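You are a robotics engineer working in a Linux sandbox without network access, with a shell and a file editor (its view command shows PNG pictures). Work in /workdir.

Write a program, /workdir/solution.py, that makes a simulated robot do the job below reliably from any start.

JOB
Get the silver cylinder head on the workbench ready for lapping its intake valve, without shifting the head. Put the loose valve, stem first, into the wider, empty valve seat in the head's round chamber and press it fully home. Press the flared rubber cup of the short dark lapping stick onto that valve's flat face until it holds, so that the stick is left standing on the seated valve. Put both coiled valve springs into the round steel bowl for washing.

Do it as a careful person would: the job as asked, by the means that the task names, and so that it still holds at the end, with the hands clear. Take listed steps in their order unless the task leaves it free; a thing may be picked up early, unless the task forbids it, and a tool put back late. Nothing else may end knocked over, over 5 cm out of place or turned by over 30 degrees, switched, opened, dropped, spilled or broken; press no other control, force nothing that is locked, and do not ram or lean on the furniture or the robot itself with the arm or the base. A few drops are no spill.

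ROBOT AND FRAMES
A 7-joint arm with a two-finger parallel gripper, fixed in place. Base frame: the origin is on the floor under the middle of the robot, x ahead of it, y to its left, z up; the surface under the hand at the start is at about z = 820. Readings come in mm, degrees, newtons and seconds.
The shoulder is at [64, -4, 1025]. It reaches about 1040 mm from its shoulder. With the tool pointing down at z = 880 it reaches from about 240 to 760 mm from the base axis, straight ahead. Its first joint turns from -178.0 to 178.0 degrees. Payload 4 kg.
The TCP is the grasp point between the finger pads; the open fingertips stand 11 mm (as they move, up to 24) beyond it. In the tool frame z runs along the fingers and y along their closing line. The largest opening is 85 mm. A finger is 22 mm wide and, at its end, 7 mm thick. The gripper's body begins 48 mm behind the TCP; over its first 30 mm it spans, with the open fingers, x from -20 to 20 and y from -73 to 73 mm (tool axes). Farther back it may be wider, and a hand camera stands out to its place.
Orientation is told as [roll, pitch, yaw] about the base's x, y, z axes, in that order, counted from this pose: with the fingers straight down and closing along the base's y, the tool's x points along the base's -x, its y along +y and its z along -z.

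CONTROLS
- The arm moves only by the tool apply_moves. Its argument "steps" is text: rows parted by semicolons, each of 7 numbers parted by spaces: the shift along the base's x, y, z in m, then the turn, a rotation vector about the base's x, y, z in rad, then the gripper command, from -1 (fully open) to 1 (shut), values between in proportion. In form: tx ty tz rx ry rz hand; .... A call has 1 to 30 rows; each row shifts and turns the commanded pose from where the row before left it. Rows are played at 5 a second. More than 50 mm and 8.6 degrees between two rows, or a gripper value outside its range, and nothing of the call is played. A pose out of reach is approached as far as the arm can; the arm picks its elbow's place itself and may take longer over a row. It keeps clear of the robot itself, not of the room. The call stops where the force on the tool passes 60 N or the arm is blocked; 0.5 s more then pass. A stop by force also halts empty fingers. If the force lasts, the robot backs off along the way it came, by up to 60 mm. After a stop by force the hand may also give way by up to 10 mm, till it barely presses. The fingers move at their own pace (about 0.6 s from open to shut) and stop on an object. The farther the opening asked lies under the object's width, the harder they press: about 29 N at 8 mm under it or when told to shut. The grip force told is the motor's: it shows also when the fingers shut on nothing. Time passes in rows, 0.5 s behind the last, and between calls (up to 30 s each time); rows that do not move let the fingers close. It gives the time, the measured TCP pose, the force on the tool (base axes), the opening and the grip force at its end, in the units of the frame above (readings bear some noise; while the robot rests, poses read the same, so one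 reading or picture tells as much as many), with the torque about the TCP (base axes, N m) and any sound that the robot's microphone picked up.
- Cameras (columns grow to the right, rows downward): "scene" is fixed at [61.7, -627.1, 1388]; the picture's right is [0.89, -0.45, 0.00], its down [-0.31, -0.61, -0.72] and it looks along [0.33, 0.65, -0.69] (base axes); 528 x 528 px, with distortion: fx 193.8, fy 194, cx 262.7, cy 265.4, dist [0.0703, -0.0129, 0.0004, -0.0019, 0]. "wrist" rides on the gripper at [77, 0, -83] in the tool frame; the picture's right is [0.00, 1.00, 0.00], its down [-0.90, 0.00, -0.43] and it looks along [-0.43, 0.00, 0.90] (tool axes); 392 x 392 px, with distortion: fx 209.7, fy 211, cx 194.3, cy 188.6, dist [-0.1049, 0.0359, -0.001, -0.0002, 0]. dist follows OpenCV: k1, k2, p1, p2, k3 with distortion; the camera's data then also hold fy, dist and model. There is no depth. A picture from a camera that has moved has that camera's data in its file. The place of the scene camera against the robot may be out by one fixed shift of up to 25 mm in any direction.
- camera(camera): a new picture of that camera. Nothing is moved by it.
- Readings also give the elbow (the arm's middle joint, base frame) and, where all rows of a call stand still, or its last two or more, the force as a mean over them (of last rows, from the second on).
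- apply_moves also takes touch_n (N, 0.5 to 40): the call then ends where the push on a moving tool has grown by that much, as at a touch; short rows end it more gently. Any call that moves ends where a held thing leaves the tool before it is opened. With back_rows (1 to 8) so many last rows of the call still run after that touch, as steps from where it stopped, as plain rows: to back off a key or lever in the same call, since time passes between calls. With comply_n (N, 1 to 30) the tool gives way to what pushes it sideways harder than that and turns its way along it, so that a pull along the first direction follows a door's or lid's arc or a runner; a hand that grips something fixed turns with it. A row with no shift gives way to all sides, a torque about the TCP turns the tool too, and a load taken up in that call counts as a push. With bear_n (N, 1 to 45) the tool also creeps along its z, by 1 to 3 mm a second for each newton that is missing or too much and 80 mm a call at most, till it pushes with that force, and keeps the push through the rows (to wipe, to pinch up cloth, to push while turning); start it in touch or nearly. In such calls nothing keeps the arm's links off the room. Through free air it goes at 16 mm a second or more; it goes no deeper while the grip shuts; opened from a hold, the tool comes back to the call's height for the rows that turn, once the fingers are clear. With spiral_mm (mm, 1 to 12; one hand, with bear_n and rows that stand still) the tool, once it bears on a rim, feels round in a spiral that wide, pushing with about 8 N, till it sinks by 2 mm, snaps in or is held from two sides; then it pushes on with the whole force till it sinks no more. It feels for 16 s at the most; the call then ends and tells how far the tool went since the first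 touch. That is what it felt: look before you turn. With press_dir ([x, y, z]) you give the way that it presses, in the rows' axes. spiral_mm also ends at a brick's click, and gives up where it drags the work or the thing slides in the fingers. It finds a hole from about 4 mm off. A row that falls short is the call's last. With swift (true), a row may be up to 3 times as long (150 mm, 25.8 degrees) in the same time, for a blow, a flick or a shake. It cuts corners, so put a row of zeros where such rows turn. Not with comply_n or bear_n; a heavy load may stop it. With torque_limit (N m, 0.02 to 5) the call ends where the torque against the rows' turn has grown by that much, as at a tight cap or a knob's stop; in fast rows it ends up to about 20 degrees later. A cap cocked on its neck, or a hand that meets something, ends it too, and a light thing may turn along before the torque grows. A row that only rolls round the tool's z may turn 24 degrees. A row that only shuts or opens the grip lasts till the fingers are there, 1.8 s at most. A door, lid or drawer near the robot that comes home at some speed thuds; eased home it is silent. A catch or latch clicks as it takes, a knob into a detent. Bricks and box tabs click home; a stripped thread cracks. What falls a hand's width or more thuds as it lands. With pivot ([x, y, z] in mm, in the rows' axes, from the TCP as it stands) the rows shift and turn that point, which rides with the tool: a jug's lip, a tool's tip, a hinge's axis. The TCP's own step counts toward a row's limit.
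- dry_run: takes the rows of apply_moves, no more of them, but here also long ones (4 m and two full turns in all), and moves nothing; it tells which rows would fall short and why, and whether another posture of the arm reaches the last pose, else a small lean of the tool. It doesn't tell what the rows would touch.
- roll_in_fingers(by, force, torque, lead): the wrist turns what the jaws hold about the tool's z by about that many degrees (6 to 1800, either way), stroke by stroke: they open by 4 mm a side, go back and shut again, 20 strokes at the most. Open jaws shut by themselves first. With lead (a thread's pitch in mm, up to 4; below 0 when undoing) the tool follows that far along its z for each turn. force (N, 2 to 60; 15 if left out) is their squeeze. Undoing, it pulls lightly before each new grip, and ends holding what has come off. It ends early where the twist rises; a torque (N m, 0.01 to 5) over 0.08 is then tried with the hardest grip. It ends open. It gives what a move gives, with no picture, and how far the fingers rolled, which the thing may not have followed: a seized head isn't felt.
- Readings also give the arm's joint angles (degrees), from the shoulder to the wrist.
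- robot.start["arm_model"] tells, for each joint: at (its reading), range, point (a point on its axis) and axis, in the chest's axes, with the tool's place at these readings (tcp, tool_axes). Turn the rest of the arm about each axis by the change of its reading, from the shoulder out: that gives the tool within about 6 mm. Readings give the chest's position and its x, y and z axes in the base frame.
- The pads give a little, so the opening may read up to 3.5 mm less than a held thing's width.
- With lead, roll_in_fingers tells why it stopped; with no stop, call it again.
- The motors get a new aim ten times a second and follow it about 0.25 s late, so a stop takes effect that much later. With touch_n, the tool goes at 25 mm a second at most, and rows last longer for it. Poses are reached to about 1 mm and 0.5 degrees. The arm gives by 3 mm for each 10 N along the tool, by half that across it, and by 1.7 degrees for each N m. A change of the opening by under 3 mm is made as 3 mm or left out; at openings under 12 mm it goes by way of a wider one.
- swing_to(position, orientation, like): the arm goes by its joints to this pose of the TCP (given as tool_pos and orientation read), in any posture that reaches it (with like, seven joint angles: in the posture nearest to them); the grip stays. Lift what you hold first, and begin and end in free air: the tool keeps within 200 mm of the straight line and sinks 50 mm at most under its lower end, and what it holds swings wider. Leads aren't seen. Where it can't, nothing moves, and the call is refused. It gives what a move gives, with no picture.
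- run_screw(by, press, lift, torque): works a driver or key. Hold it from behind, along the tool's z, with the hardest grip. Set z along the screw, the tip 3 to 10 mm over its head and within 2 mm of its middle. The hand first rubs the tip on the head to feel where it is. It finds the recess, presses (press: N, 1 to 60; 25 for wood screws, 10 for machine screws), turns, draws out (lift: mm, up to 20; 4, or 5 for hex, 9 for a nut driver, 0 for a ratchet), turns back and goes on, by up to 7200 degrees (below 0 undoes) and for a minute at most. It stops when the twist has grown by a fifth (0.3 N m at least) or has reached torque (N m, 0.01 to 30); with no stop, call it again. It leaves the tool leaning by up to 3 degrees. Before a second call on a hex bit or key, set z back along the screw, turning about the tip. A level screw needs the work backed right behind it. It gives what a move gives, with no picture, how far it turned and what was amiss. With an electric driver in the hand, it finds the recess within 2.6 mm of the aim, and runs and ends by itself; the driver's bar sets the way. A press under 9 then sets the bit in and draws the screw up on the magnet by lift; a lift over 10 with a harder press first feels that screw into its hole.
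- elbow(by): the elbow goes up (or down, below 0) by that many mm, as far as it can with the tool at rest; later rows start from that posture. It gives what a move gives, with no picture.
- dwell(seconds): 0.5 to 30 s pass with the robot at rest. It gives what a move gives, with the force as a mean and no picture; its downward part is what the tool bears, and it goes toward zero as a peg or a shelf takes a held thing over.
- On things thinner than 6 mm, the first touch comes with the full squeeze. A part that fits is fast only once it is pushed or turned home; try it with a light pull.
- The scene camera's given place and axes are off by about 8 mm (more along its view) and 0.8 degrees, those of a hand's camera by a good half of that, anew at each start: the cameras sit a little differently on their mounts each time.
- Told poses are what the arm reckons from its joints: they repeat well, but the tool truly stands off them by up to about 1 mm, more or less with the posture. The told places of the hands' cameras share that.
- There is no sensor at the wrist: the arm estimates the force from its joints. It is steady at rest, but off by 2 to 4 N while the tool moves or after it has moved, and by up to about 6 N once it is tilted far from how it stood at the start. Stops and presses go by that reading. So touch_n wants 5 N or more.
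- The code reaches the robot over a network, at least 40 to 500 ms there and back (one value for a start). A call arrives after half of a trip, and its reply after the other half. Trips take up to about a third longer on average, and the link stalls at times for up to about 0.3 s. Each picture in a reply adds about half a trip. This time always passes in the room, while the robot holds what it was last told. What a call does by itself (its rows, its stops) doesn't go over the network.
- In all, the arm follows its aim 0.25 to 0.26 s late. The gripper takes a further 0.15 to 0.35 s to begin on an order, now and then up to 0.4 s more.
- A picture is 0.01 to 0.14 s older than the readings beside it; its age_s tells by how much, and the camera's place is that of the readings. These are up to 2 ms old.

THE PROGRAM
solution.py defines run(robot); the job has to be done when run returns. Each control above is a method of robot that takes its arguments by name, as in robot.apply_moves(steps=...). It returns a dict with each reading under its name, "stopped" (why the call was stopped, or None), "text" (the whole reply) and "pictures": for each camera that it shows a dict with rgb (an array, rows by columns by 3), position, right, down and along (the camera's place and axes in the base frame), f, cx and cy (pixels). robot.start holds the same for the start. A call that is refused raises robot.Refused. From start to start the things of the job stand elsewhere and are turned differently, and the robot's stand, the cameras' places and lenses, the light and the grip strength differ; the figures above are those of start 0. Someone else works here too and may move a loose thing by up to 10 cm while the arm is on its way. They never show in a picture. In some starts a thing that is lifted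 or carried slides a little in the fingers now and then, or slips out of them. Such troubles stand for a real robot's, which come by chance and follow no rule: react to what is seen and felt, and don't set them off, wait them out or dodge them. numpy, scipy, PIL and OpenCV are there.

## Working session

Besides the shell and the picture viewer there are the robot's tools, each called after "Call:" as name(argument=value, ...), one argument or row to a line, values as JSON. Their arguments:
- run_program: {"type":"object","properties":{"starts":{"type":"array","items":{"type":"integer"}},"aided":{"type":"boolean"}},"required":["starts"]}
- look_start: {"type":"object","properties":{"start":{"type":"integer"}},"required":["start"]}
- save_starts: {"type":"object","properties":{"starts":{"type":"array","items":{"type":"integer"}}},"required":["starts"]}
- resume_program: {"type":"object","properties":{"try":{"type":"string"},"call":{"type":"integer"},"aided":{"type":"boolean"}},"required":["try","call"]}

Start 0 reads:
t: 0.0
tool_pos: [454.6, -70.7, 1131.4]
orientation: [0.0, 0.0, 0.1]
ft_force: [0.0, 0.0, 0.0]
ft_torque: [0.0, 0.0, 0.0]
finger_gap: 85.1
gripper_force: 0.1
joint angles: [43.0, 31.0, 94.1, 79.1, -31.7, 101.4, -135.1]
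elbow: [230.9, 143.0, 1382.0]
chest position: [0.1, -0.1, 1025.0]
chest axes: [[1.0, 0.0004, 0.0], [-0.0004, 1.0, 0.0], [0.0, 0.0, 1.0]]
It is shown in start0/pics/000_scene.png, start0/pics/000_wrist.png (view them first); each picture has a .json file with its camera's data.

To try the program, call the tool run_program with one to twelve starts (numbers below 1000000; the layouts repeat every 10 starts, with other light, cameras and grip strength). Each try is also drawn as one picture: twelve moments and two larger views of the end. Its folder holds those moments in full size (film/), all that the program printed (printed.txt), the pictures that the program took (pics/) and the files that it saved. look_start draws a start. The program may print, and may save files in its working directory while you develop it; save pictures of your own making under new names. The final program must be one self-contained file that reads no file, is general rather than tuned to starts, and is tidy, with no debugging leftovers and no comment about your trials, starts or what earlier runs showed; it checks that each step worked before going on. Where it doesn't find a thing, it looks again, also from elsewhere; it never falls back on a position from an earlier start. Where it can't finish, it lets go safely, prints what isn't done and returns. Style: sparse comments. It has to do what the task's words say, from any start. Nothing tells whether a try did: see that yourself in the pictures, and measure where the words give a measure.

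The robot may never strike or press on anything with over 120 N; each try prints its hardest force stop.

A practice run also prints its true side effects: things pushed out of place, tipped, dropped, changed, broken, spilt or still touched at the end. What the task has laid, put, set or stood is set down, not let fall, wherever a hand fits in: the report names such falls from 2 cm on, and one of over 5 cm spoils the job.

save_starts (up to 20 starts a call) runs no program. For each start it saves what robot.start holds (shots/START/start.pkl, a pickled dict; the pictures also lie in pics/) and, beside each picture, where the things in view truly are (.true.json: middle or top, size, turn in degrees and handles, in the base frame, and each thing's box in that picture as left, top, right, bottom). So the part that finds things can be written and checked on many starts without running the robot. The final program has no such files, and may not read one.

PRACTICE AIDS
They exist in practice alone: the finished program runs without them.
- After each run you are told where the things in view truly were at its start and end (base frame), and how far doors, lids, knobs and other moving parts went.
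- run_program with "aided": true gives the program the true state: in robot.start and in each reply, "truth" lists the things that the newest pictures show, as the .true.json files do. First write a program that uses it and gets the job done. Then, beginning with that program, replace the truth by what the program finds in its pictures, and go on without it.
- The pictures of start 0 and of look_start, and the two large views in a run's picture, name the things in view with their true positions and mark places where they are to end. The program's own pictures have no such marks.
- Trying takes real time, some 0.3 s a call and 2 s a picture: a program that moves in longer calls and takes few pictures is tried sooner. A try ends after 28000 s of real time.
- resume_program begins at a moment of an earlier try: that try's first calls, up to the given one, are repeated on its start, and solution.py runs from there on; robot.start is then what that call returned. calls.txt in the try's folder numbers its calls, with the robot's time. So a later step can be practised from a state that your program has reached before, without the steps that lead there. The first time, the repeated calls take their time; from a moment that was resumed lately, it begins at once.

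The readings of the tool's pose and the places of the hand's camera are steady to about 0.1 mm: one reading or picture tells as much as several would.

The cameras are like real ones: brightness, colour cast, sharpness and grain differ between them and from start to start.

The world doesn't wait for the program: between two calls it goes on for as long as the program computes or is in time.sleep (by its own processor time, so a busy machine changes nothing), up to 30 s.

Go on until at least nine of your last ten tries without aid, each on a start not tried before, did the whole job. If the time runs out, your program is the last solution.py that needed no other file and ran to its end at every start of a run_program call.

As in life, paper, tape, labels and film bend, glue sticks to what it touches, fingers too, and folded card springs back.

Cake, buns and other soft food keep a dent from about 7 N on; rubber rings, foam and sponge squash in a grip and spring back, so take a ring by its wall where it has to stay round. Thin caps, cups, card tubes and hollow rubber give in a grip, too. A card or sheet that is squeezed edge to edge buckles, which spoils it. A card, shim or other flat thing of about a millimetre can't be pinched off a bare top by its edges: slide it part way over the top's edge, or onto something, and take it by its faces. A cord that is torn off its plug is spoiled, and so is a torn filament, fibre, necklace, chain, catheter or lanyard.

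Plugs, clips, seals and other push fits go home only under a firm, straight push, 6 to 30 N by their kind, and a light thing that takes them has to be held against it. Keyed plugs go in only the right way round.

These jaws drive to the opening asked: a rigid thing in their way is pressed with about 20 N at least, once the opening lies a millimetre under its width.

```bash
cd /workdir; ls -laR . | head -50; cat start0/pics/*.json; nproc; python3 -V; python3 -c "import cv2, scipy, numpy; print(cv2.__version__, scipy.__version__, numpy.__version__)"; pip list 2>/dev/null
```

```text
.:
total 16
drwxr-xr-x  4 agent agent 4096 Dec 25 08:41 .
drwxr-xr-x 22 root  root  4096 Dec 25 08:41 ..
drwxr-xr-x  2 agent agent 4096 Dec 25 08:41 pics
drwxr-xr-x  3 agent agent 4096 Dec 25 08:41 start0

./pics:
total 8
drwxr-xr-x 2 agent agent 4096 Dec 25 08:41 .
drwxr-xr-x 4 agent agent 4096 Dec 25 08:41 ..

./start0:
total 12
drwxr-xr-x 3 agent agent 4096 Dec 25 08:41 .
drwxr-xr-x 4 agent agent 4096 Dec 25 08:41 ..
drwxr-xr-x 2 agent agent 4096 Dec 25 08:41 pics

./start0/pics:
total 576
drwxr-xr-x 2 agent agent   4096 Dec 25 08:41 .
drwxr-xr-x 3 agent agent   4096 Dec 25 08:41 ..
-rw-r--r-- 1 agent agent    273 Jan  1  1970 000_scene.json
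-rw-r--r-- 1 agent agent 367044 Jan  1  1970 000_scene.png
-rw-r--r-- 1 agent agent    272 Jan  1  1970 000_wrist.json
-rw-r--r-- 1 agent agent 200805 Jan  1  1970 000_wrist.png
{"position": [61.7, -627.1, 1388.0], "right": [0.8912, -0.4536, 0.0], "down": [-0.3125, -0.614, -0.7249], "along": [0.3288, 0.646, -0.6889], "f": 193.8, "cx": 262.7, "cy": 265.4, "fy": 194.0, "dist": [0.0703, -0.0129, 0.0004, -0.0019, 0], "model": "radial", "age_s": 0.061}{"position": [378.1, -70.9, 1214.1], "right": [-0.0009, 1.0, -0.0003], "down": [0.9024, 0.001, 0.4311], "along": [0.4311, 0.0001, -0.9024], "f": 209.7, "cx": 194.3, "cy": 188.6, "fy": 211.0, "dist": [-0.1049, 0.0359, -0.001, -0.0002, 0], "model": "radial", "age_s": 0.034}2
Python 3.13.15
4.12.0 1.16.1 2.3.5
```

View /workdir/start0/pics/000_scene.png

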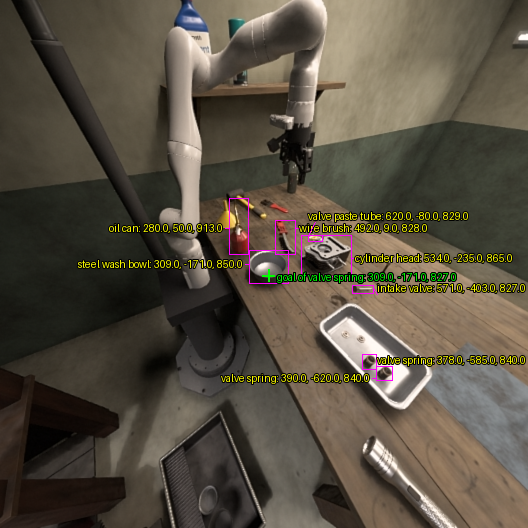

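View /workdir/start0/pics/000_wrist.png

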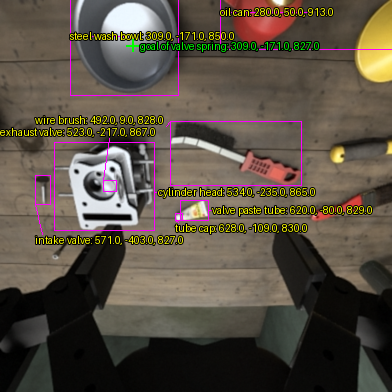

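Call:
save_starts(
  starts=[0,1,2,3,4,5,6,7,8,9,10,11,12,13,14,15,16,17,18,19],
)

```text
shots/0: start.pkl, pics/000_scene.true.json, pics/000_wrist.true.json
shots/1: start.pkl, pics/000_scene.true.json, pics/000_wrist.true.json
shots/2: start.pkl, pics/000_scene.true.json, pics/000_wrist.true.json
shots/3: start.pkl, pics/000_scene.true.json, pics/000_wrist.true.json
shots/4: start.pkl, pics/000_scene.true.json, pics/000_wrist.true.json
shots/5: start.pkl, pics/000_scene.true.json, pics/000_wrist.true.json
shots/6: start.pkl, pics/000_scene.true.json, pics/000_wrist.true.json
shots/7: start.pkl, pics/000_scene.true.json, pics/000_wrist.true.json
shots/8: start.pkl, pics/000_scene.true.json, pics/000_wrist.true.json
shots/9: start.pkl, pics/000_scene.true.json, pics/000_wrist.true.json
shots/10: start.pkl, pics/000_scene.true.json, pics/000_wrist.true.json
shots/11: start.pkl, pics/000_scene.true.json, pics/000_wrist.true.json
shots/12: start.pkl, pics/000_scene.true.json, pics/000_wrist.true.json
shots/13: start.pkl, pics/000_scene.true.json, pics/000_wrist.true.json
shots/14: start.pkl, pics/000_scene.true.json, pics/000_wrist.true.json
shots/15: start.pkl, pics/000_scene.true.json, pics/000_wrist.true.json
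shots/16: start.pkl, pics/000_scene.true.json, pics/000_wrist.true.json
shots/17: start.pkl, pics/000_scene.true.json, pics/000_wrist.true.json
shots/18: start.pkl, pics/000_scene.true.json, pics/000_wrist.true.json
shots/19: start.pkl, pics/000_scene.true.json, pics/000_wrist.true.json
```

Call:
look_start(
  start=1,
)

```text
t: 0.0
tool_pos: [367.5, 80.3, 1191.4]
orientation: [0.0, -0.1, 0.0]
ft_force: [0.0, 0.0, 0.0]
ft_torque: [0.0, 0.0, 0.0]
finger_gap: 85.3
gripper_force: 0.1
joint angles: [111.7, -12.6, 80.1, 80.4, 12.7, 101.4, 150.8]
elbow: [102.1, -76.1, 1437.0]
chest position: [0.0, -0.2, 1024.7]
chest axes: [[1.0, 0.0, 0.0], [0.0, 1.0, 0.0], [0.0, 0.0, 1.0]]
pictures: runs/002_start1/pics/000_scene.png, runs/002_start1/pics/000_wrist.png
```

```bash
cd /workdir; ls -R shots/0; cat shots/0/pics/*.true.json; python3 -c "
import pickle
d=pickle.load(open('shots/0/start.pkl','rb'))
for k,v in d.items():
    if k=='pictures':
        for c,p in v.items(): print(c,{a:(b if a!='rgb' else b.shape) for a,b in p.items()})
    else: print(k,v)
"
```

```text
shots/0:
pics
start.pkl

shots/0/pics:
000_scene.json
000_scene.png
000_scene.true.json
000_wrist.json
000_wrist.png
000_wrist.true.json
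{"time_s": 0.0, "things": [{"name": "intake valve", "centre": [571.0, -403.0, 827.0], "size": [25.0, 25.0, 68.0], "yaw": 105.0, "tilt": 82, "foot_top_z": [808.0, 847.0], "box": [352, 285, 373, 293]}, {"name": "valve spring", "centre": [390.0, -620.0, 840.0], "size": [22.0, 22.0, 36.0], "yaw": 90.0, "tilt": 0, "foot_top_z": [822.0, 858.0], "box": [376, 366, 392, 380]}, {"name": "steel wash bowl", "centre": [309.0, -171.0, 850.0], "size": [146.0, 142.0, 60.0], "yaw": -26.0, "tilt": 0, "foot_top_z": [820.0, 880.0], "box": [249, 250, 288, 283]}, {"name": "valve spring", "centre": [378.0, -585.0, 840.0], "size": [22.0, 22.0, 36.0], "yaw": 130.0, "tilt": 0, "foot_top_z": [822.0, 858.0], "box": [362, 354, 376, 369]}, {"name": "exhaust valve", "centre": [523.0, -217.0, 867.0], "size": [21.0, 21.0, 68.0], "yaw": -180.0, "tilt": 0, "foot_top_z": [833.0, 901.0]}, {"name": "cylinder head", "centre": [534.0, -235.0, 865.0], "size": [152.0, 175.0, 90.0], "yaw": -180.0, "tilt": 0, "foot_top_z": [820.0, 910.0], "box": [301, 235, 351, 276]}, {"name": "wire brush", "centre": [492.0, 9.0, 828.0], "size": [259.0, 52.0, 17.0], "yaw": 70.0, "tilt": 0, "foot_top_z": [820.0, 837.0], "box": [275, 220, 295, 254]}, {"name": "oil can", "centre": [280.0, 50.0, 913.0], "size": [186.0, 78.0, 186.0], "yaw": -110.0, "tilt": 0, "foot_top_z": [820.0, 1006.0], "handles": [[249.0, -35.0, 880.0]], "box": [229, 198, 248, 254]}, {"name": "valve paste tube", "centre": [620.0, -80.0, 829.0], "size": [19.0, 39.0, 62.0], "yaw": 115.0, "tilt": 87, "foot_top_z": [818.0, 840.0], "box": [308, 235, 322, 241]}, {"name": "tube cap", "centre": [628.0, -109.0, 830.0], "size": [15.0, 14.0, 9.0], "yaw": 115.0, "tilt": 87, "foot_top_z": [822.0, 838.0]}]}{"time_s": 0.0, "things": [{"name": "intake valve", "centre": [571.0, -403.0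, 827.0], "size": [25.0, 25.0, 68.0], "yaw": 105.0, "tilt": 82, "foot_top_z": [808.0, 847.0], "box": [35, 175, 50, 204]}, {"name": "valve spring", "centre": [390.0, -620.0, 840.0], "size": [22.0, 22.0, 36.0], "yaw": 90.0, "tilt": 0, "foot_top_z": [822.0, 858.0]}, {"name": "steel wash bowl", "centre": [309.0, -171.0, 850.0], "size": [146.0, 142.0, 60.0], "yaw": -26.0, "tilt": 0, "foot_top_z": [820.0, 880.0], "box": [70, -19, 178, 95]}, {"name": "valve spring", "centre": [378.0, -585.0, 840.0], "size": [22.0, 22.0, 36.0], "yaw": 130.0, "tilt": 0, "foot_top_z": [822.0, 858.0]}, {"name": "exhaust valve", "centre": [523.0, -217.0, 867.0], "size": [21.0, 21.0, 68.0], "yaw": -180.0, "tilt": 0, "foot_top_z": [833.0, 901.0], "box": [103, 180, 116, 191]}, {"name": "cylinder head", "centre": [534.0, -235.0, 865.0], "size": [152.0, 175.0, 90.0], "yaw": -180.0, "tilt": 0, "foot_top_z": [820.0, 910.0], "box": [54, 142, 154, 230]}, {"name": "wire brush", "centre": [492.0, 9.0, 828.0], "size": [259.0, 52.0, 17.0], "yaw": 70.0, "tilt": 0, "foot_top_z": [820.0, 837.0], "box": [170, 121, 301, 185]}, {"name": "oil can", "centre": [280.0, 50.0, 913.0], "size": [186.0, 78.0, 186.0], "yaw": -110.0, "tilt": 0, "foot_top_z": [820.0, 1006.0], "handles": [[249.0, -35.0, 880.0]], "box": [220, -22, 403, 49]}, {"name": "valve paste tube", "centre": [620.0, -80.0, 829.0], "size": [19.0, 39.0, 62.0], "yaw": 115.0, "tilt": 87, "foot_top_z": [818.0, 840.0], "box": [180, 200, 208, 220]}, {"name": "tube cap", "centre": [628.0, -109.0, 830.0], "size": [15.0, 14.0, 9.0], "yaw": 115.0, "tilt": 87, "foot_top_z": [822.0, 838.0], "box": [175, 213, 182, 220]}]}stopped None
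text t: 0.0
tool_pos: [454.6, -70.7, 1131.4]
orientation: [0.0, 0.0, 0.1]
ft_force: [0.0, 0.0, 0.0]
ft_torque: [0.0, 0.0, 0.0]
finger_gap: 85.1
gripper_force: 0.1
joint angles: [43.0, 31.0, 94.1, 79.1, -31.7, 101.4, -135.1]
elbow: [230.9, 143.0, 1382.0]
chest position: [0.1, -0.1, 1025.0]
chest axes: [[1.0, 0.0004, 0.0], [-0.0004, 1.0, 0.0], [0.0, 0.0, 1.0]]
t 0.0
tool_pos [454.6, -70.7, 1131.4]
orientation [0.0, 0.0, 0.1]
ft_force [0.0, 0.0, 0.0]
ft_torque [0.0, 0.0, 0.0]
finger_gap 85.1
gripper_force 0.1
joint angles [43.0, 31.0, 94.1, 79.1, -31.7, 101.4, -135.1]
elbow [230.9, 143.0, 1382.0]
chest position [0.1, -0.1, 1025.0]
chest axes [[1.0, 0.0004, 0.0], [-0.0004, 1.0, 0.0], [0.0, 0.0, 1.0]]
scene {'position': array([  61.7, -627.1, 1388. ]), 'right': array([ 0.8912, -0.4536,  0.    ]), 'down': array([-0.3125, -0.614 , -0.7249]), 'along': array([ 0.3288,  0.646 , -0.6889]), 'f': 193.8, 'cx': 262.7, 'cy': 265.4, 'fy': 194.0, 'dist': array([ 0.0703, -0.0129,  0.0004, -0.0019,  0.    ]), 'model': 'radial', 'age_s': 0.061, 'rgb': (528, 528, 3)}
wrist {'position': array([ 378.1,  -70.9, 1214.1]), 'right': array([-9.e-04,  1.e+00, -3.e-04]), 'down': array([0.9024, 0.001 , 0.4311]), 'along': array([ 4.311e-01,  1.000e-04, -9.024e-01]), 'f': 209.7, 'cx': 194.3, 'cy': 188.6, 'fy': 211.0, 'dist': array([-0.1049,  0.0359, -0.001 , -0.0002,  0.    ]), 'model': 'radial', 'age_s': 0.034, 'rgb': (392, 392, 3)}
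arm_model {'at': [42.96, 31.04, 94.06, 79.06, -31.67, 101.41, -135.15], 'range': [[-175.0, 175.0], [-126.0, 126.0], [-175.0, 175.0], [2.0, 145.0], [-175.0, 175.0], [-117.0, 117.0], [-175.0, 175.0]], 'point': [[60.0, 0.0, -128.4], [63.7, -3.9, 0.0], [147.4, 65.3, 180.2], [231.1, 142.7, 357.2], [380.3, 2.1, 395.3], [454.1, -70.9, 416.3], [454.3, -70.9, 248.8]], 'axis': [[0.0, 0.0, 1.0], [-0.6815, 0.7318, 0.0], [-0.3774, -0.3515, -0.8568], [0.6737, 0.5306, -0.5144], [-0.6955, 0.6906, -0.1984], [0.7046, 0.7096, 0.0002], [-0.0005, 0.0003, 1.0]], 'slides': [False, False, False, False, False, False, False], 'tcp': [454.4, -70.9, 106.8], 'tool_axes': [[-1.0, -0.0009, -0.0005], [-0.0009, 1.0, -0.0003], [0.0005, -0.0003, -1.0]]}
```

View /workdir/runs/002_start1/pics/000_scene.png

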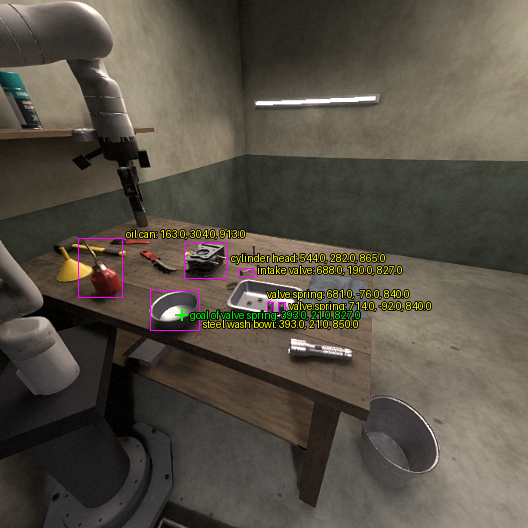

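View /workdir/runs/002_start1/pics/000_wrist.png

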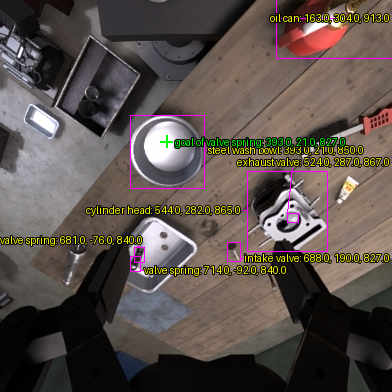

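```bash
cd /workdir; mkdir -p tmp; python3 -c "
import json,pickle
import numpy as np, cv2
for s in range(20):
    d=pickle.load(open(f'shots/{s}/start.pkl','rb'))
    t=json.load(open(f'shots/{s}/pics/000_scene.true.json'))['things']
    t2=json.load(open(f'shots/{s}/pics/000_wrist.true.json'))['things']
    print(s,d['tool_pos'],d['pictures']['scene']['position'],d['pictures']['scene']['f'],d['pictures']['scene']['rgb'].shape,d['pictures']['wrist']['f'],d['pictures']['wrist']['rgb'].shape, d['arm_model']['point'][1], d['chest position'])
    if s<10 or s==10:
      for x in t: print('    ',x['name'],x['centre'],x['size'],x['yaw'],x['tilt'],x['foot_top_z'])
for k,rg in enumerate([range(0,6),range(6,12)]):
    ims=[cv2.imread(f'shots/{s}/pics/000_scene.png') for s in rg]
    ims=[cv2.resize(i,(528,528)) for i in ims]
    cv2.imwrite(f'tmp/scenes{k}.png',np.vstack([np.hstack(ims[:3]),np.hstack(ims[3:])]))
ims=[cv2.resize(cv2.imread(f'shots/{s}/pics/000_wrist.png'),(392,392)) for s in range(12)]
cv2.imwrite(f'tmp/wrists.png',np.vstack([np.hstack(ims[i:i+4]) for i in (0,4,8)]))
"
```

```text
0 [454.6, -70.7, 1131.4] [  61.7 -627.1 1388. ] 193.8 (528, 528, 3) 209.7 (392, 392, 3) [63.7, -3.9, 0.0] [0.1, -0.1, 1025.0]
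     intake valve [571.0, -403.0, 827.0] [25.0, 25.0, 68.0] 105.0 82 [808.0, 847.0]
     valve spring [390.0, -620.0, 840.0] [22.0, 22.0, 36.0] 90.0 0 [822.0, 858.0]
     steel wash bowl [309.0, -171.0, 850.0] [146.0, 142.0, 60.0] -26.0 0 [820.0, 880.0]
     valve spring [378.0, -585.0, 840.0] [22.0, 22.0, 36.0] 130.0 0 [822.0, 858.0]
     exhaust valve [523.0, -217.0, 867.0] [21.0, 21.0, 68.0] -180.0 0 [833.0, 901.0]
     cylinder head [534.0, -235.0, 865.0] [152.0, 175.0, 90.0] -180.0 0 [820.0, 910.0]
     wire brush [492.0, 9.0, 828.0] [259.0, 52.0, 17.0] 70.0 0 [820.0, 837.0]
     oil can [280.0, 50.0, 913.0] [186.0, 78.0, 186.0] -110.0 0 [820.0, 1006.0]
     valve paste tube [620.0, -80.0, 829.0] [19.0, 39.0, 62.0] 115.0 87 [818.0, 840.0]
     tube cap [628.0, -109.0, 830.0] [15.0, 14.0, 9.0] 115.0 87 [822.0, 838.0]
1 [367.5, 80.3, 1191.4] [ 411.2 -621.9 1393.8] 236.7 (528, 528, 3) 209.7 (392, 392, 3) [65.0, 2.0, 0.0] [0.0, -0.2, 1024.7]
     intake valve [688.0, 190.0, 827.0] [25.0, 25.0, 68.0] 150.0 82 [808.0, 847.0]
     valve spring [714.0, -92.0, 840.0] [22.0, 22.0, 36.0] 135.0 0 [822.0, 858.0]
     steel wash bowl [393.0, 21.0, 850.0] [146.0, 142.0, 60.0] 74.0 0 [820.0, 880.0]
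     valve spring [681.0, -76.0, 840.0] [22.0, 22.0, 36.0] 175.0 0 [822.0, 858.0]
     exhaust valve [524.0, 287.0, 867.0] [21.0, 21.0, 68.0] -135.0 0 [833.0, 901.0]
     cylinder head [544.0, 282.0, 865.0] [152.0, 175.0, 90.0] -135.0 0 [820.0, 910.0]
     oil can [163.0, 304.0, 913.0] [186.0, 78.0, 186.0] -65.0 0 [820.0, 1006.0]
2 [435.4, 149.0, 1119.6] [ 400.9 -623.7 1548.5] 257.7 (528, 528, 3) 209.7 (392, 392, 3) [59.3, -5.3, 0.0] [0.3, -0.2, 1025.0]
     intake valve [688.0, 190.0, 827.0] [25.0, 25.0, 68.0] 150.0 82 [808.0, 847.0]
     valve spring [714.0, -92.0, 840.0] [22.0, 22.0, 36.0] 135.0 0 [822.0, 858.0]
     steel wash bowl [395.0, 109.0, 850.0] [146.0, 142.0, 60.0] -70.0 0 [820.0, 880.0]
     valve spring [681.0, -76.0, 840.0] [22.0, 22.0, 36.0] 175.0 0 [822.0, 858.0]
     exhaust valve [524.0, 287.0, 867.0] [21.0, 21.0, 68.0] -135.0 0 [833.0, 901.0]
     cylinder head [544.0, 282.0, 865.0] [152.0, 175.0, 90.0] -135.0 0 [820.0, 910.0]
     oil can [163.0, 304.0, 913.0] [186.0, 78.0, 186.0] -65.0 0 [820.0, 1006.0]
     spring retainer [629.0, -7.0, 826.0] [19.0, 19.0, 7.0] 135.0 0 [822.0, 829.0]
     spring retainer [672.0, -7.0, 826.0] [19.0, 19.0, 7.0] 135.0 0 [822.0, 829.0]
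     tube cap [521.0, 437.0, 830.0] [15.0, 14.0, 9.0] 160.0 87 [822.0, 838.0]
     steel valve tray [679.0, -42.0, 842.0] [240.0, 160.0, 45.0] 141.0 0 [820.0, 865.0]
     wire brush [341.0, 424.0, 828.0] [259.0, 52.0, 17.0] 115.0 0 [820.0, 837.0]
     valve paste tube [495.0, 452.0, 829.0] [19.0, 39.0, 62.0] 160.0 87 [818.0, 840.0]
     lapping stick [764.0, 297.0, 853.0] [18.0, 18.0, 66.0] 135.0 0 [820.0, 886.0]
3 [342.7, 155.3, 1192.1] [ 399.4 -626.1 1546.1] 218.1 (528, 528, 3) 209.7 (392, 392, 3) [62.5, -4.8, 0.0] [0.2, 0.1, 1024.6]
     intake valve [724.0, 225.0, 827.0] [25.0, 25.0, 68.0] 150.0 82 [808.0, 847.0]
     valve spring [750.0, -57.0, 840.0] [22.0, 22.0, 36.0] 135.0 0 [822.0, 858.0]
     steel wash bowl [441.0, 149.0, 850.0] [146.0, 142.0, 60.0] -130.0 0 [820.0, 880.0]
     valve spring [716.0, -40.0, 840.0] [22.0, 22.0, 36.0] 175.0 0 [822.0, 858.0]
     oil can [198.0, 340.0, 913.0] [186.0, 78.0, 186.0] -65.0 0 [820.0, 1006.0]
     cylinder head [579.0, 317.0, 865.0] [152.0, 175.0, 90.0] -135.0 0 [820.0, 910.0]
4 [58.8, -371.9, 1183.4] [  63.7 -626.7 1389.4] 220.5 (528, 528, 3) 209.7 (392, 392, 3) [54.8, -1.4, 0.0] [0.0, -0.2, 1024.7]
     intake valve [571.0, -353.0, 827.0] [25.0, 25.0, 68.0] 105.0 82 [808.0, 847.0]
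     valve spring [390.0, -570.0, 840.0] [22.0, 22.0, 36.0] 90.0 0 [822.0, 858.0]
     steel wash bowl [318.0, -165.0, 850.0] [146.0, 142.0, 60.0] 111.0 0 [820.0, 880.0]
     valve spring [378.0, -535.0, 840.0] [22.0, 22.0, 36.0] 130.0 0 [822.0, 858.0]
5 [238.0, -291.7, 1148.8] [  62.7 -632.1 1384.5] 195.7 (528, 528, 3) 209.7 (392, 392, 3) [55.4, -2.8, 0.0] [0.1, -0.2, 1024.7]
     intake valve [571.0, -353.0, 827.0] [25.0, 25.0, 68.0] 105.0 82 [808.0, 847.0]
     valve spring [390.0, -570.0, 840.0] [22.0, 22.0, 36.0] 90.0 0 [822.0, 858.0]
     steel wash bowl [279.0, -233.0, 850.0] [146.0, 142.0, 60.0] -128.0 0 [820.0, 880.0]
     valve spring [378.0, -535.0, 840.0] [22.0, 22.0, 36.0] 130.0 0 [822.0, 858.0]
     spring retainer [390.0, -450.0, 826.0] [19.0, 19.0, 7.0] 90.0 0 [822.0, 829.0]
     exhaust valve [523.0, -167.0, 867.0] [21.0, 21.0, 68.0] -180.0 0 [833.0, 901.0]
     steel valve tray [400.0, -510.0, 842.0] [240.0, 160.0, 45.0] 96.0 0 [820.0, 865.0]
     spring retainer [420.0, -480.0, 826.0] [19.0, 19.0, 7.0] 90.0 0 [822.0, 829.0]
     cylinder head [534.0, -185.0, 865.0] [152.0, 175.0, 90.0] -180.0 0 [820.0, 910.0]
6 [465.6, -30.6, 1116.6] [  63.7 -625.9 1390.3] 225.6 (528, 528, 3) 209.7 (392, 392, 3) [64.5, 3.0, 0.0] [-0.0, 0.1, 1024.9]
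     intake valve [571.0, -353.0, 827.0] [25.0, 25.0, 68.0] 105.0 82 [808.0, 847.0]
     valve spring [390.0, -570.0, 840.0] [22.0, 22.0, 36.0] 90.0 0 [822.0, 858.0]
     steel wash bowl [332.0, -169.0, 850.0] [146.0, 142.0, 60.0] -172.0 0 [820.0, 880.0]
     valve spring [378.0, -535.0, 840.0] [22.0, 22.0, 36.0] 130.0 0 [822.0, 858.0]
     exhaust valve [523.0, -167.0, 867.0] [21.0, 21.0, 68.0] -180.0 0 [833.0, 901.0]
     cylinder head [534.0, -185.0, 865.0] [152.0, 175.0, 90.0] -180.0 0 [820.0, 910.0]
     wire brush [492.0, 59.0, 828.0] [259.0, 52.0, 17.0] 70.0 0 [820.0, 837.0]
     valve paste tube [620.0, -30.0, 829.0] [19.0, 39.0, 62.0] 115.0 87 [818.0, 840.0]
     tube cap [628.0, -59.0, 830.0] [15.0, 14.0, 9.0] 115.0 87 [822.0, 838.0]
     oil can [280.0, 100.0, 913.0] [186.0, 78.0, 186.0] -110.0 0 [820.0, 1006.0]
7 [173.9, -334.3, 1103.9] [  64.5 -630.9 1386.2] 247.9 (528, 528, 3) 209.7 (392, 392, 3) [54.9, -1.7, 0.0] [0.2, 0.1, 1024.7]
     intake valve [571.0, -403.0, 827.0] [25.0, 25.0, 68.0] 105.0 82 [808.0, 847.0]
     valve spring [390.0, -620.0, 840.0] [22.0, 22.0, 36.0] 90.0 0 [822.0, 858.0]
     steel wash bowl [284.0, -297.0, 850.0] [146.0, 142.0, 60.0] 35.0 0 [820.0, 880.0]
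     valve spring [378.0, -585.0, 840.0] [22.0, 22.0, 36.0] 130.0 0 [822.0, 858.0]
     spring retainer [390.0, -500.0, 826.0] [19.0, 19.0, 7.0] 90.0 0 [822.0, 829.0]
     steel valve tray [400.0, -560.0, 842.0] [240.0, 160.0, 45.0] 96.0 0 [820.0, 865.0]
     spring retainer [420.0, -530.0, 826.0] [19.0, 19.0, 7.0] 90.0 0 [822.0, 829.0]
     exhaust valve [523.0, -217.0, 867.0] [21.0, 21.0, 68.0] -180.0 0 [833.0, 901.0]
     oil can [280.0, 50.0, 913.0] [186.0, 78.0, 186.0] -110.0 0 [820.0, 1006.0]
     cylinder head [534.0, -235.0, 865.0] [152.0, 175.0, 90.0] -180.0 0 [820.0, 910.0]
8 [456.1, -57.9, 1098.5] [  66.2 -483.2 1545.7] 260.1 (528, 528, 3) 209.7 (392, 392, 3) [56.6, 4.1, 0.0] [-0.1, 0.1, 1024.7]
     intake valve [571.0, -353.0, 827.0] [25.0, 25.0, 68.0] 105.0 82 [808.0, 847.0]
     valve spring [390.0, -570.0, 840.0] [22.0, 22.0, 36.0] 90.0 0 [822.0, 858.0]
     steel wash bowl [335.0, -229.0, 850.0] [146.0, 142.0, 60.0] -90.0 0 [820.0, 880.0]
     valve spring [378.0, -535.0, 840.0] [22.0, 22.0, 36.0] 130.0 0 [822.0, 858.0]
     exhaust valve [523.0, -167.0, 867.0] [21.0, 21.0, 68.0] -180.0 0 [833.0, 901.0]
     cylinder head [534.0, -185.0, 865.0] [152.0, 175.0, 90.0] -180.0 0 [820.0, 910.0]
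     wire brush [492.0, 59.0, 828.0] [259.0, 52.0, 17.0] 70.0 0 [820.0, 837.0]
     tube cap [628.0, -59.0, 830.0] [15.0, 14.0, 9.0] 115.0 87 [822.0, 838.0]
     valve paste tube [620.0, -30.0, 829.0] [19.0, 39.0, 62.0] 115.0 87 [818.0, 840.0]
     oil can [280.0, 100.0, 913.0] [186.0, 78.0, 186.0] -110.0 0 [820.0, 1006.0]
     lapping stick [700.0, -330.0, 853.0] [18.0, 18.0, 66.0] 90.0 0 [820.0, 886.0]
9 [372.9, -50.2, 1144.4] [ 399.2 -624.2 1548.1] 256.9 (528, 528, 3) 209.7 (392, 392, 3) [65.2, 1.3, 0.0] [0.0, 0.1, 1024.7]
     intake valve [688.0, 190.0, 827.0] [25.0, 25.0, 68.0] 150.0 82 [808.0, 847.0]
     valve spring [714.0, -92.0, 840.0] [22.0, 22.0, 36.0] 135.0 0 [822.0, 858.0]
     steel wash bowl [298.0, 114.0, 850.0] [146.0, 142.0, 60.0] -72.0 0 [820.0, 880.0]
     valve spring [681.0, -76.0, 840.0] [22.0, 22.0, 36.0] 175.0 0 [822.0, 858.0]
     spring retainer [629.0, -7.0, 826.0] [19.0, 19.0, 7.0] 135.0 0 [822.0, 829.0]
     steel valve tray [679.0, -42.0, 842.0] [240.0, 160.0, 45.0] 141.0 0 [820.0, 865.0]
     spring retainer [672.0, -7.0, 826.0] [19.0, 19.0, 7.0] 135.0 0 [822.0, 829.0]
10 [336.7, -168.0, 1198.3] [  72.1 -631.9 1391.4] 243.1 (528, 528, 3) 209.7 (392, 392, 3) [60.0, -5.4, 0.0] [0.0, -0.0, 1024.8]
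     intake valve [571.0, -403.0, 827.0] [25.0, 25.0, 68.0] 105.0 82 [808.0, 847.0]
     valve spring [390.0, -620.0, 840.0] [22.0, 22.0, 36.0] 90.0 0 [822.0, 858.0]
     steel wash bowl [309.0, -171.0, 850.0] [146.0, 142.0, 60.0] -26.0 0 [820.0, 880.0]
     valve spring [378.0, -585.0, 840.0] [22.0, 22.0, 36.0] 130.0 0 [822.0, 858.0]
     exhaust valve [523.0, -218.0, 867.0] [21.0, 21.0, 68.0] -180.0 0 [833.0, 901.0]
     oil can [280.0, 50.0, 913.0] [186.0, 78.0, 186.0] -110.0 0 [820.0, 1006.0]
     cylinder head [534.0, -235.0, 865.0] [152.0, 175.0, 90.0] 180.0 0 [820.0, 910.0]
     wire brush [492.0, 9.0, 828.0] [259.0, 52.0, 17.0] 70.0 0 [820.0, 837.0]
11 [394.2, 220.3, 1105.8] [ 411.6 -472.5 1393.1] 187.8 (528, 528, 3) 209.7 (392, 392, 3) [60.9, -5.3, 0.0] [-0.0, -0.0, 1024.8]
12 [398.6, 188.8, 1112.4] [ 408.5 -474.1 1389.7] 253.9 (528, 528, 3) 209.7 (392, 392, 3) [60.3, -5.4, 0.0] [-0.1, 0.0, 1024.8]
13 [427.1, -120.1, 1134.1] [ 406.5 -632.7 1542.1] 229.9 (528, 528, 3) 209.7 (392, 392, 3) [61.1, -5.2, 0.0] [0.1, -0.0, 1024.9]
14 [54.4, -371.8, 1124.9] [  63.1 -626.4 1389.4] 255.6 (528, 528, 3) 209.7 (392, 392, 3) [54.6, 0.1, 0.0] [-0.2, -0.0, 1024.9]
15 [458.5, -144.9, 1094.1] [  68.8 -498.6 1542.3] 204.4 (528, 528, 3) 209.7 (392, 392, 3) [60.2, -5.4, 0.0] [0.0, -0.2, 1024.7]
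16 [390.5, -242.9, 1124.6] [  62.6 -626.2 1389.3] 200.4 (528, 528, 3) 209.7 (392, 392, 3) [58.6, -5.2, 0.0] [-0.0, 0.0, 1024.8]
17 [63.5, -371.0, 1135.0] [  57.5 -633.5 1381.9] 262.1 (528, 528, 3) 209.7 (392, 392, 3) [54.6, -0.1, 0.0] [-0.0, 0.1, 1025.0]
18 [359.7, -237.6, 1196.4] [  75.6 -636.1 1392.1] 222.9 (528, 528, 3) 209.7 (392, 392, 3) [57.2, -4.6, 0.0] [0.0, -0.1, 1024.6]
19 [440.2, -132.8, 1135.1] [ 402.2 -622.9 1549.7] 192.4 (528, 528, 3) 209.7 (392, 392, 3) [60.4, -5.4, 0.0] [-0.2, 0.1, 1025.0]
```

View /workdir/tmp/scenes0.png

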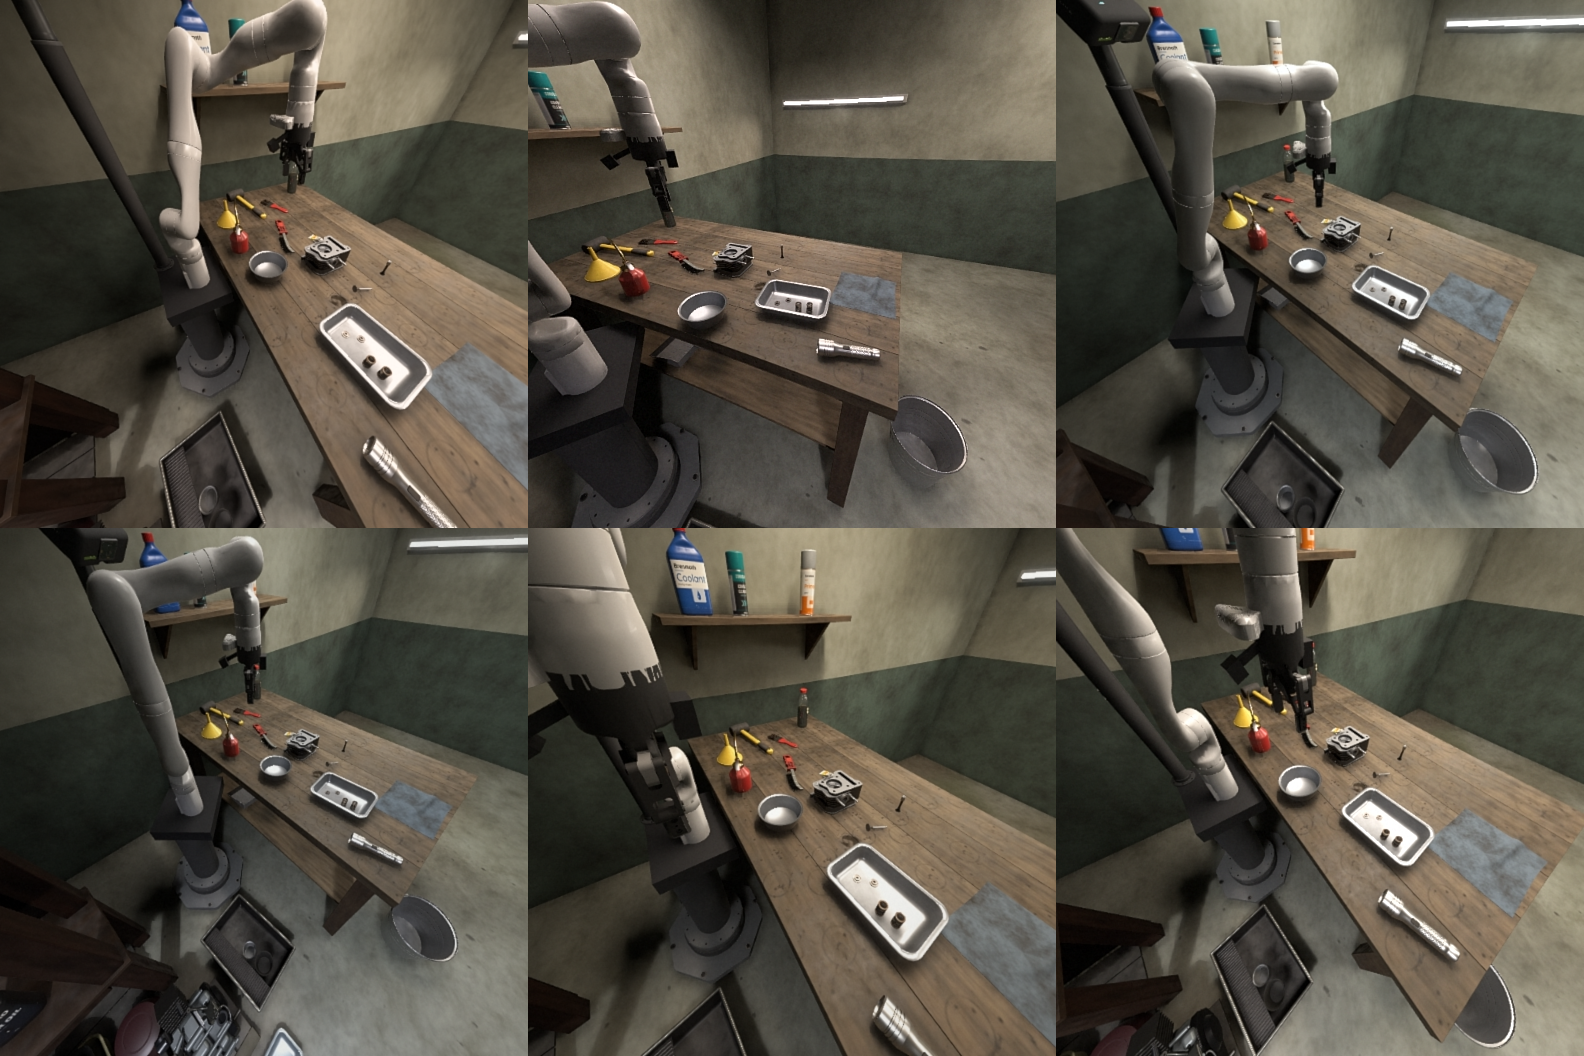

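View /workdir/tmp/wrists.png

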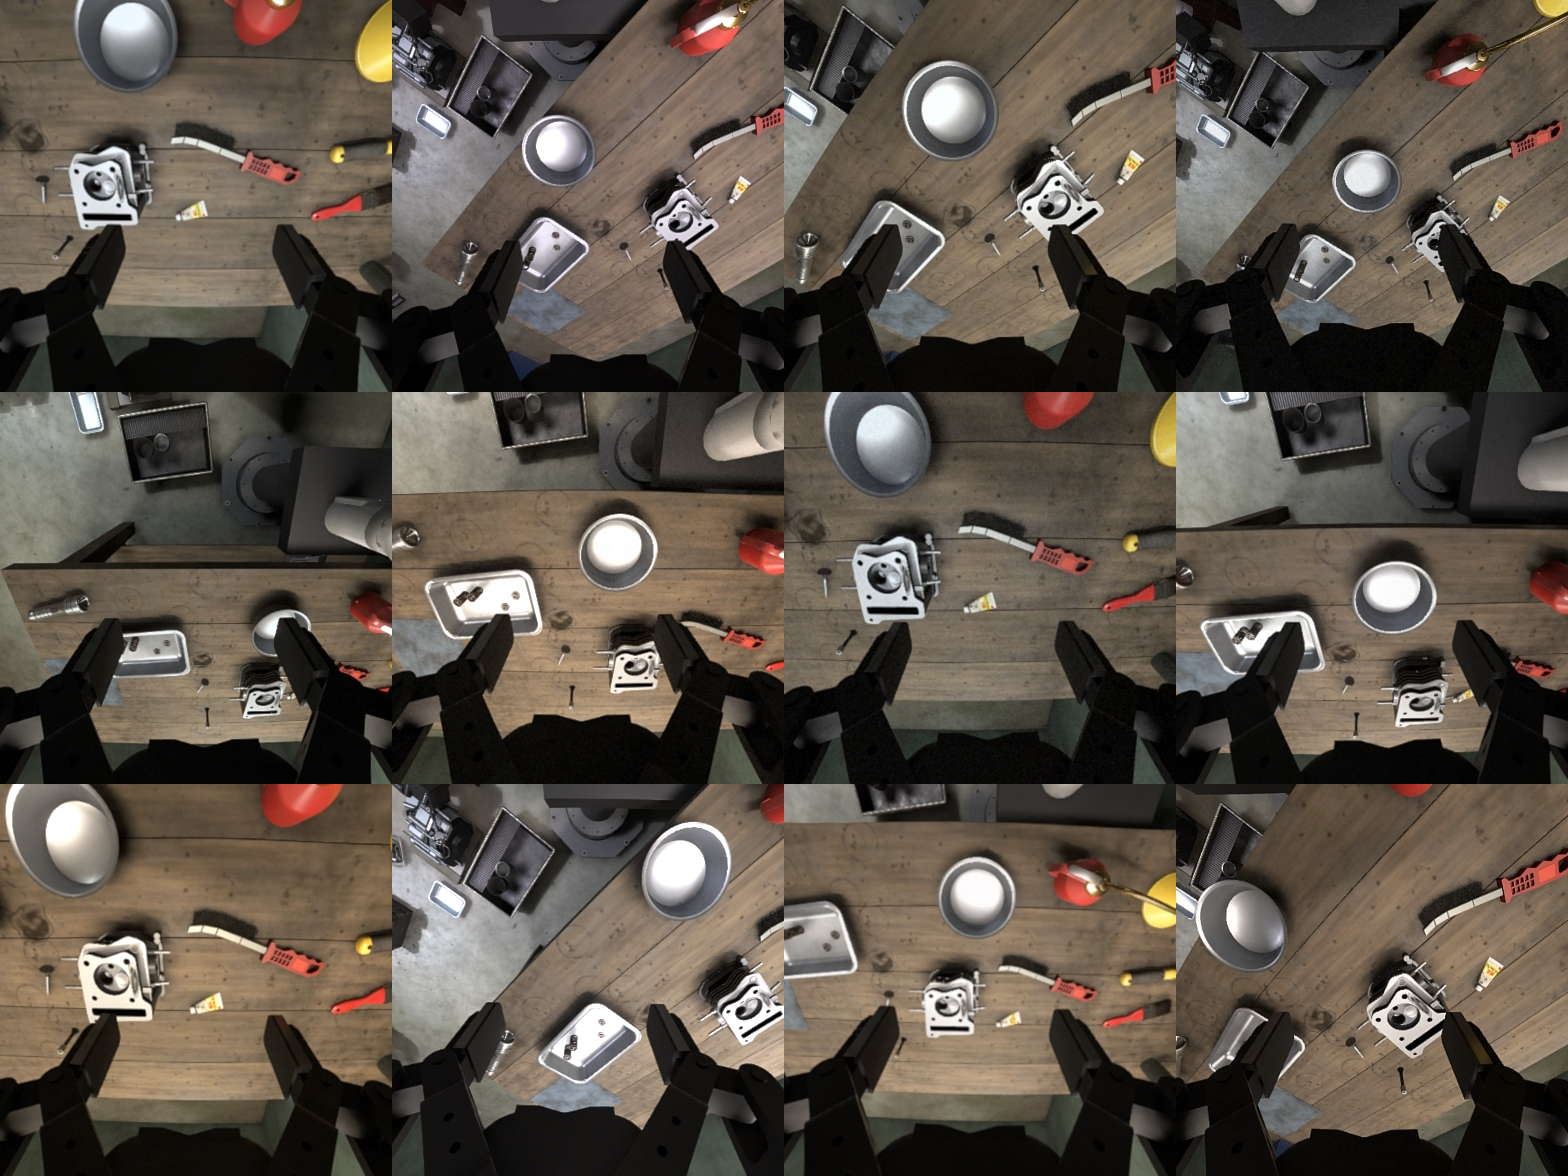

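```bash
cd /workdir; mkdir -p dev; cat > dev/base.py <<'EOF'
import numpy as np
import cv2
from scipy.spatial.transform import Rotation as Rot

DOWN = np.diag([-1.0, 1.0, -1.0])
Z = np.array([0.0, 0.0, 1.0])


def unit(v):
    v = np.asarray(v, float)
    return v / np.linalg.norm(v)


def turn(axis, deg):
    return Rot.from_rotvec(unit(axis) * np.radians(deg)).as_matrix()


def tool_axes(yaw, lean=0.0):
    """Fingers down, turned by yaw; lean > 0 swings the fingertips away from the camera's side."""
    return turn(Z, yaw) @ turn([0, 1, 0], -lean) @ DOWN


class Arm:
    def __init__(self, robot):
        self.robot = robot
        self.hand = -1.0
        self.take(robot.start)

    def take(self, r):
        self.r = r
        self.p = np.array(r["tool_pos"], float)
        self.R = Rot.from_euler("xyz", r["orientation"], degrees=True).as_matrix() @ DOWN
        return r

    def rows(self, p, R, step=45.0, ang=8.0):
        d = np.asarray(p, float) - self.p
        w = Rot.from_matrix(R @ self.R.T).as_rotvec()
        n = int(max(1, np.ceil(np.linalg.norm(d) / step), np.ceil(np.degrees(np.linalg.norm(w)) / ang)))
        return [np.r_[d / n / 1000, w / n, self.hand]] * n

    def play(self, rows, **kw):
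        for i in range(0, len(rows), 30):
            r = self.take(self.robot.apply_moves(steps=";".join(" ".join("%.6f" % v for v in x) for x in rows[i:i + 30]), **kw))
            if r["stopped"]:
                break
        return r

    def go(self, p, R=None, step=45.0, **kw):
        return self.play(self.rows(p, self.R if R is None else R, step), **kw)

    def grip(self, gap, n=4):
        self.hand = float(np.clip(1 - 2 * gap / 85.0, -1, 1))
        return self.play([np.r_[np.zeros(6), self.hand]] * n)
EOF
cat > dev/ex1.py <<'EOF'

def run(robot):
    a = Arm(robot)
    print([t['name'] for t in robot.start['truth']] if isinstance(robot.start.get('truth'), list) else robot.start.get('truth'))
    def view(target, dist, yaw, lean):
        R = tool_axes(yaw, lean)
        cam = R @ np.array([77, 0, -83.0])
        along = R @ np.array([-0.431, 0, 0.902])
        p = np.array(target) - along * dist - cam
        r = a.go(p, R)
        print(np.round(p, 1), r['tool_pos'], r['orientation'], r['stopped'], list(r['pictures']), r['t'])
        r = robot.camera(camera='wrist')
        print(r['text'])
    view([534, -185, 910], 250, 0, -25)
    print(a.r['text'])
    view([534, -185, 910], 150, 0, -25)
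    view([534, -185, 910], 150, 0, 0)
    a.go(a.p + [0, 0, 60])
    view([571, -353, 827], 250, 0, -25)
    view([571, -353, 827], 150, 0, -25)
    a.go(a.p + [0, 0, 100])
    view([700, -330, 853], 200, 0, 20)
    a.go(a.p + [0, 0, 100])
    view([390, -550, 840], 200, 0, -25)
    view([390, -550, 840], 180, 0, 0)
    a.go(a.p + [0, 0, 100])
    view([335, -229, 850], 250, 0, -25)
EOF
cat dev/base.py dev/ex1.py > solution.py
```

```text
(no output)
```

Call:
run_program(
  starts=[8],
  aided=true,
)

```text
start 8: the program ran to its end; ended at 14 s after 22 calls; force stops 0; side effects: none; picture: runs/003_start8/film.png
truly, at the start (base frame, mm): intake valve middle [571.0, -353.0, 827.0], turned 105.0 degrees; valve spring middle [390.0, -570.0, 840.0], turned 90.0 degrees; steel wash bowl middle [335.0, -229.0, 850.0], turned -90.0 degrees; valve spring middle [378.0, -535.0, 840.0], turned 130.0 degrees; exhaust valve middle [523.0, -167.0, 867.0], turned -180.0 degrees; cylinder head middle [534.0, -185.0, 865.0], turned -180.0 degrees; wire brush middle [492.0, 59.0, 828.0], turned 70.0 degrees; tube cap middle [628.0, -59.0, 830.0], turned 115.0 degrees; valve paste tube middle [620.0, -30.0, 829.0], turned 115.0 degrees; oil can middle [280.0, 100.0, 913.0], turned -110.0 degrees; lapping stick middle [700.0, -330.0, 853.0], turned 90.0 degrees
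truly, at the end (base frame, mm): intake valve middle [571.0, -353.0, 827.0], turned 105.0 degrees; valve spring middle [390.0, -570.0, 840.0], turned 90.0 degrees; steel wash bowl middle [335.0, -229.0, 850.0], turned -90.0 degrees; valve spring middle [378.0, -535.0, 840.0], turned 130.0 degrees; cylinder head middle [534.0, -185.0, 865.0], turned -180.0 degrees; spring retainer middle [390.0, -450.0, 826.0], turned 90.0 degrees; spring retainer middle [420.0, -480.0, 826.0], turned 90.0 degrees; steel valve tray middle [400.0, -510.0, 842.0], turned 96.0 degrees; oil can middle [280.0, 100.0, 913.0], turned -110.0 degrees; valve paste tube middle [620.0, -30.0, 829.0], turned 115.0 degrees; wire brush middle [492.0, 59.0, 828.0], turned 70.0 degrees; lapping stick middle [700.0, -330.0, 853.0], turned 90.0 degrees
['intake valve', 'valve spring', 'steel wash bowl', 'valve spring', 'exhaust valve', 'cylinder head', 'wire brush', 'tube cap', 'valve paste tube', 'oil can', 'lapping stick']
[ 566.4 -185.  1052.1] [533.4, -148.4, 1065.0] [-0.4, 17.7, -0.4] None [] 1.3
taken
t: 1.3
tool_pos: [533.4, -148.4, 1065.0]
orientation: [-0.4, 17.7, -0.4]
ft_force: [-1.5, 3.4, -1.0]
ft_torque: [-0.52, -0.08, 0.11]
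finger_gap: 85.2
gripper_force: 0.1
joint angles: [-175.2, -50.6, -110.7, 45.7, -35.6, 117.5, -136.8]
elbow: [387.0, 42.0, 1286.9]
out of reach, approached as far as the arm can: row 3 (row 3: joint 1, 6 at its end (1 is at the shoulder); short by 7.0 mm and 1.0 degrees)
joints allow a turn about the tool's z of: [40.0, -310.0]
chest position: [-0.1, 0.0, 1024.7]
chest axes: [[1.0, -0.0001, 0.0], [0.0001, 1.0, 0.0], [0.0, 0.0, 1.0]]
[ 567.3 -185.   952.2] [541.5, -156.6, 1037.0] [-0.4, 19.2, 0.1] None [] 2.2
taken
[ 546.4 -185.   962.3] [545.5, -185.8, 961.5] [0.0, 0.1, 0.0] None [] 3.6
taken
[ 603.4 -353.   969.1] [557.2, -216.7, 1010.1] [-0.2, 5.0, 0.1] None [] 6.1
taken
[ 604.3 -353.   869.2] [558.5, -216.9, 1009.0] [-0.2, 5.0, 0.6] None [] 7.0
taken
[ 658.  -330.   941.4] [560.7, -217.2, 1017.8] [-1.0, 4.3, 0.6] None [] 8.7
taken
[ 422.8 -550.   932.2] [559.9, -217.3, 1027.6] [-1.0, 4.3, 1.1] None [] 10.4
taken
[ 389.4 -550.   919.4] [558.4, -219.8, 1027.9] [-1.3, 4.0, 1.6] None [] 11.3
taken
[ 367.4 -229.   992.1] [367.7, -228.2, 991.9] [-0.3, 24.6, -0.1] None [] 13.8
taken
```

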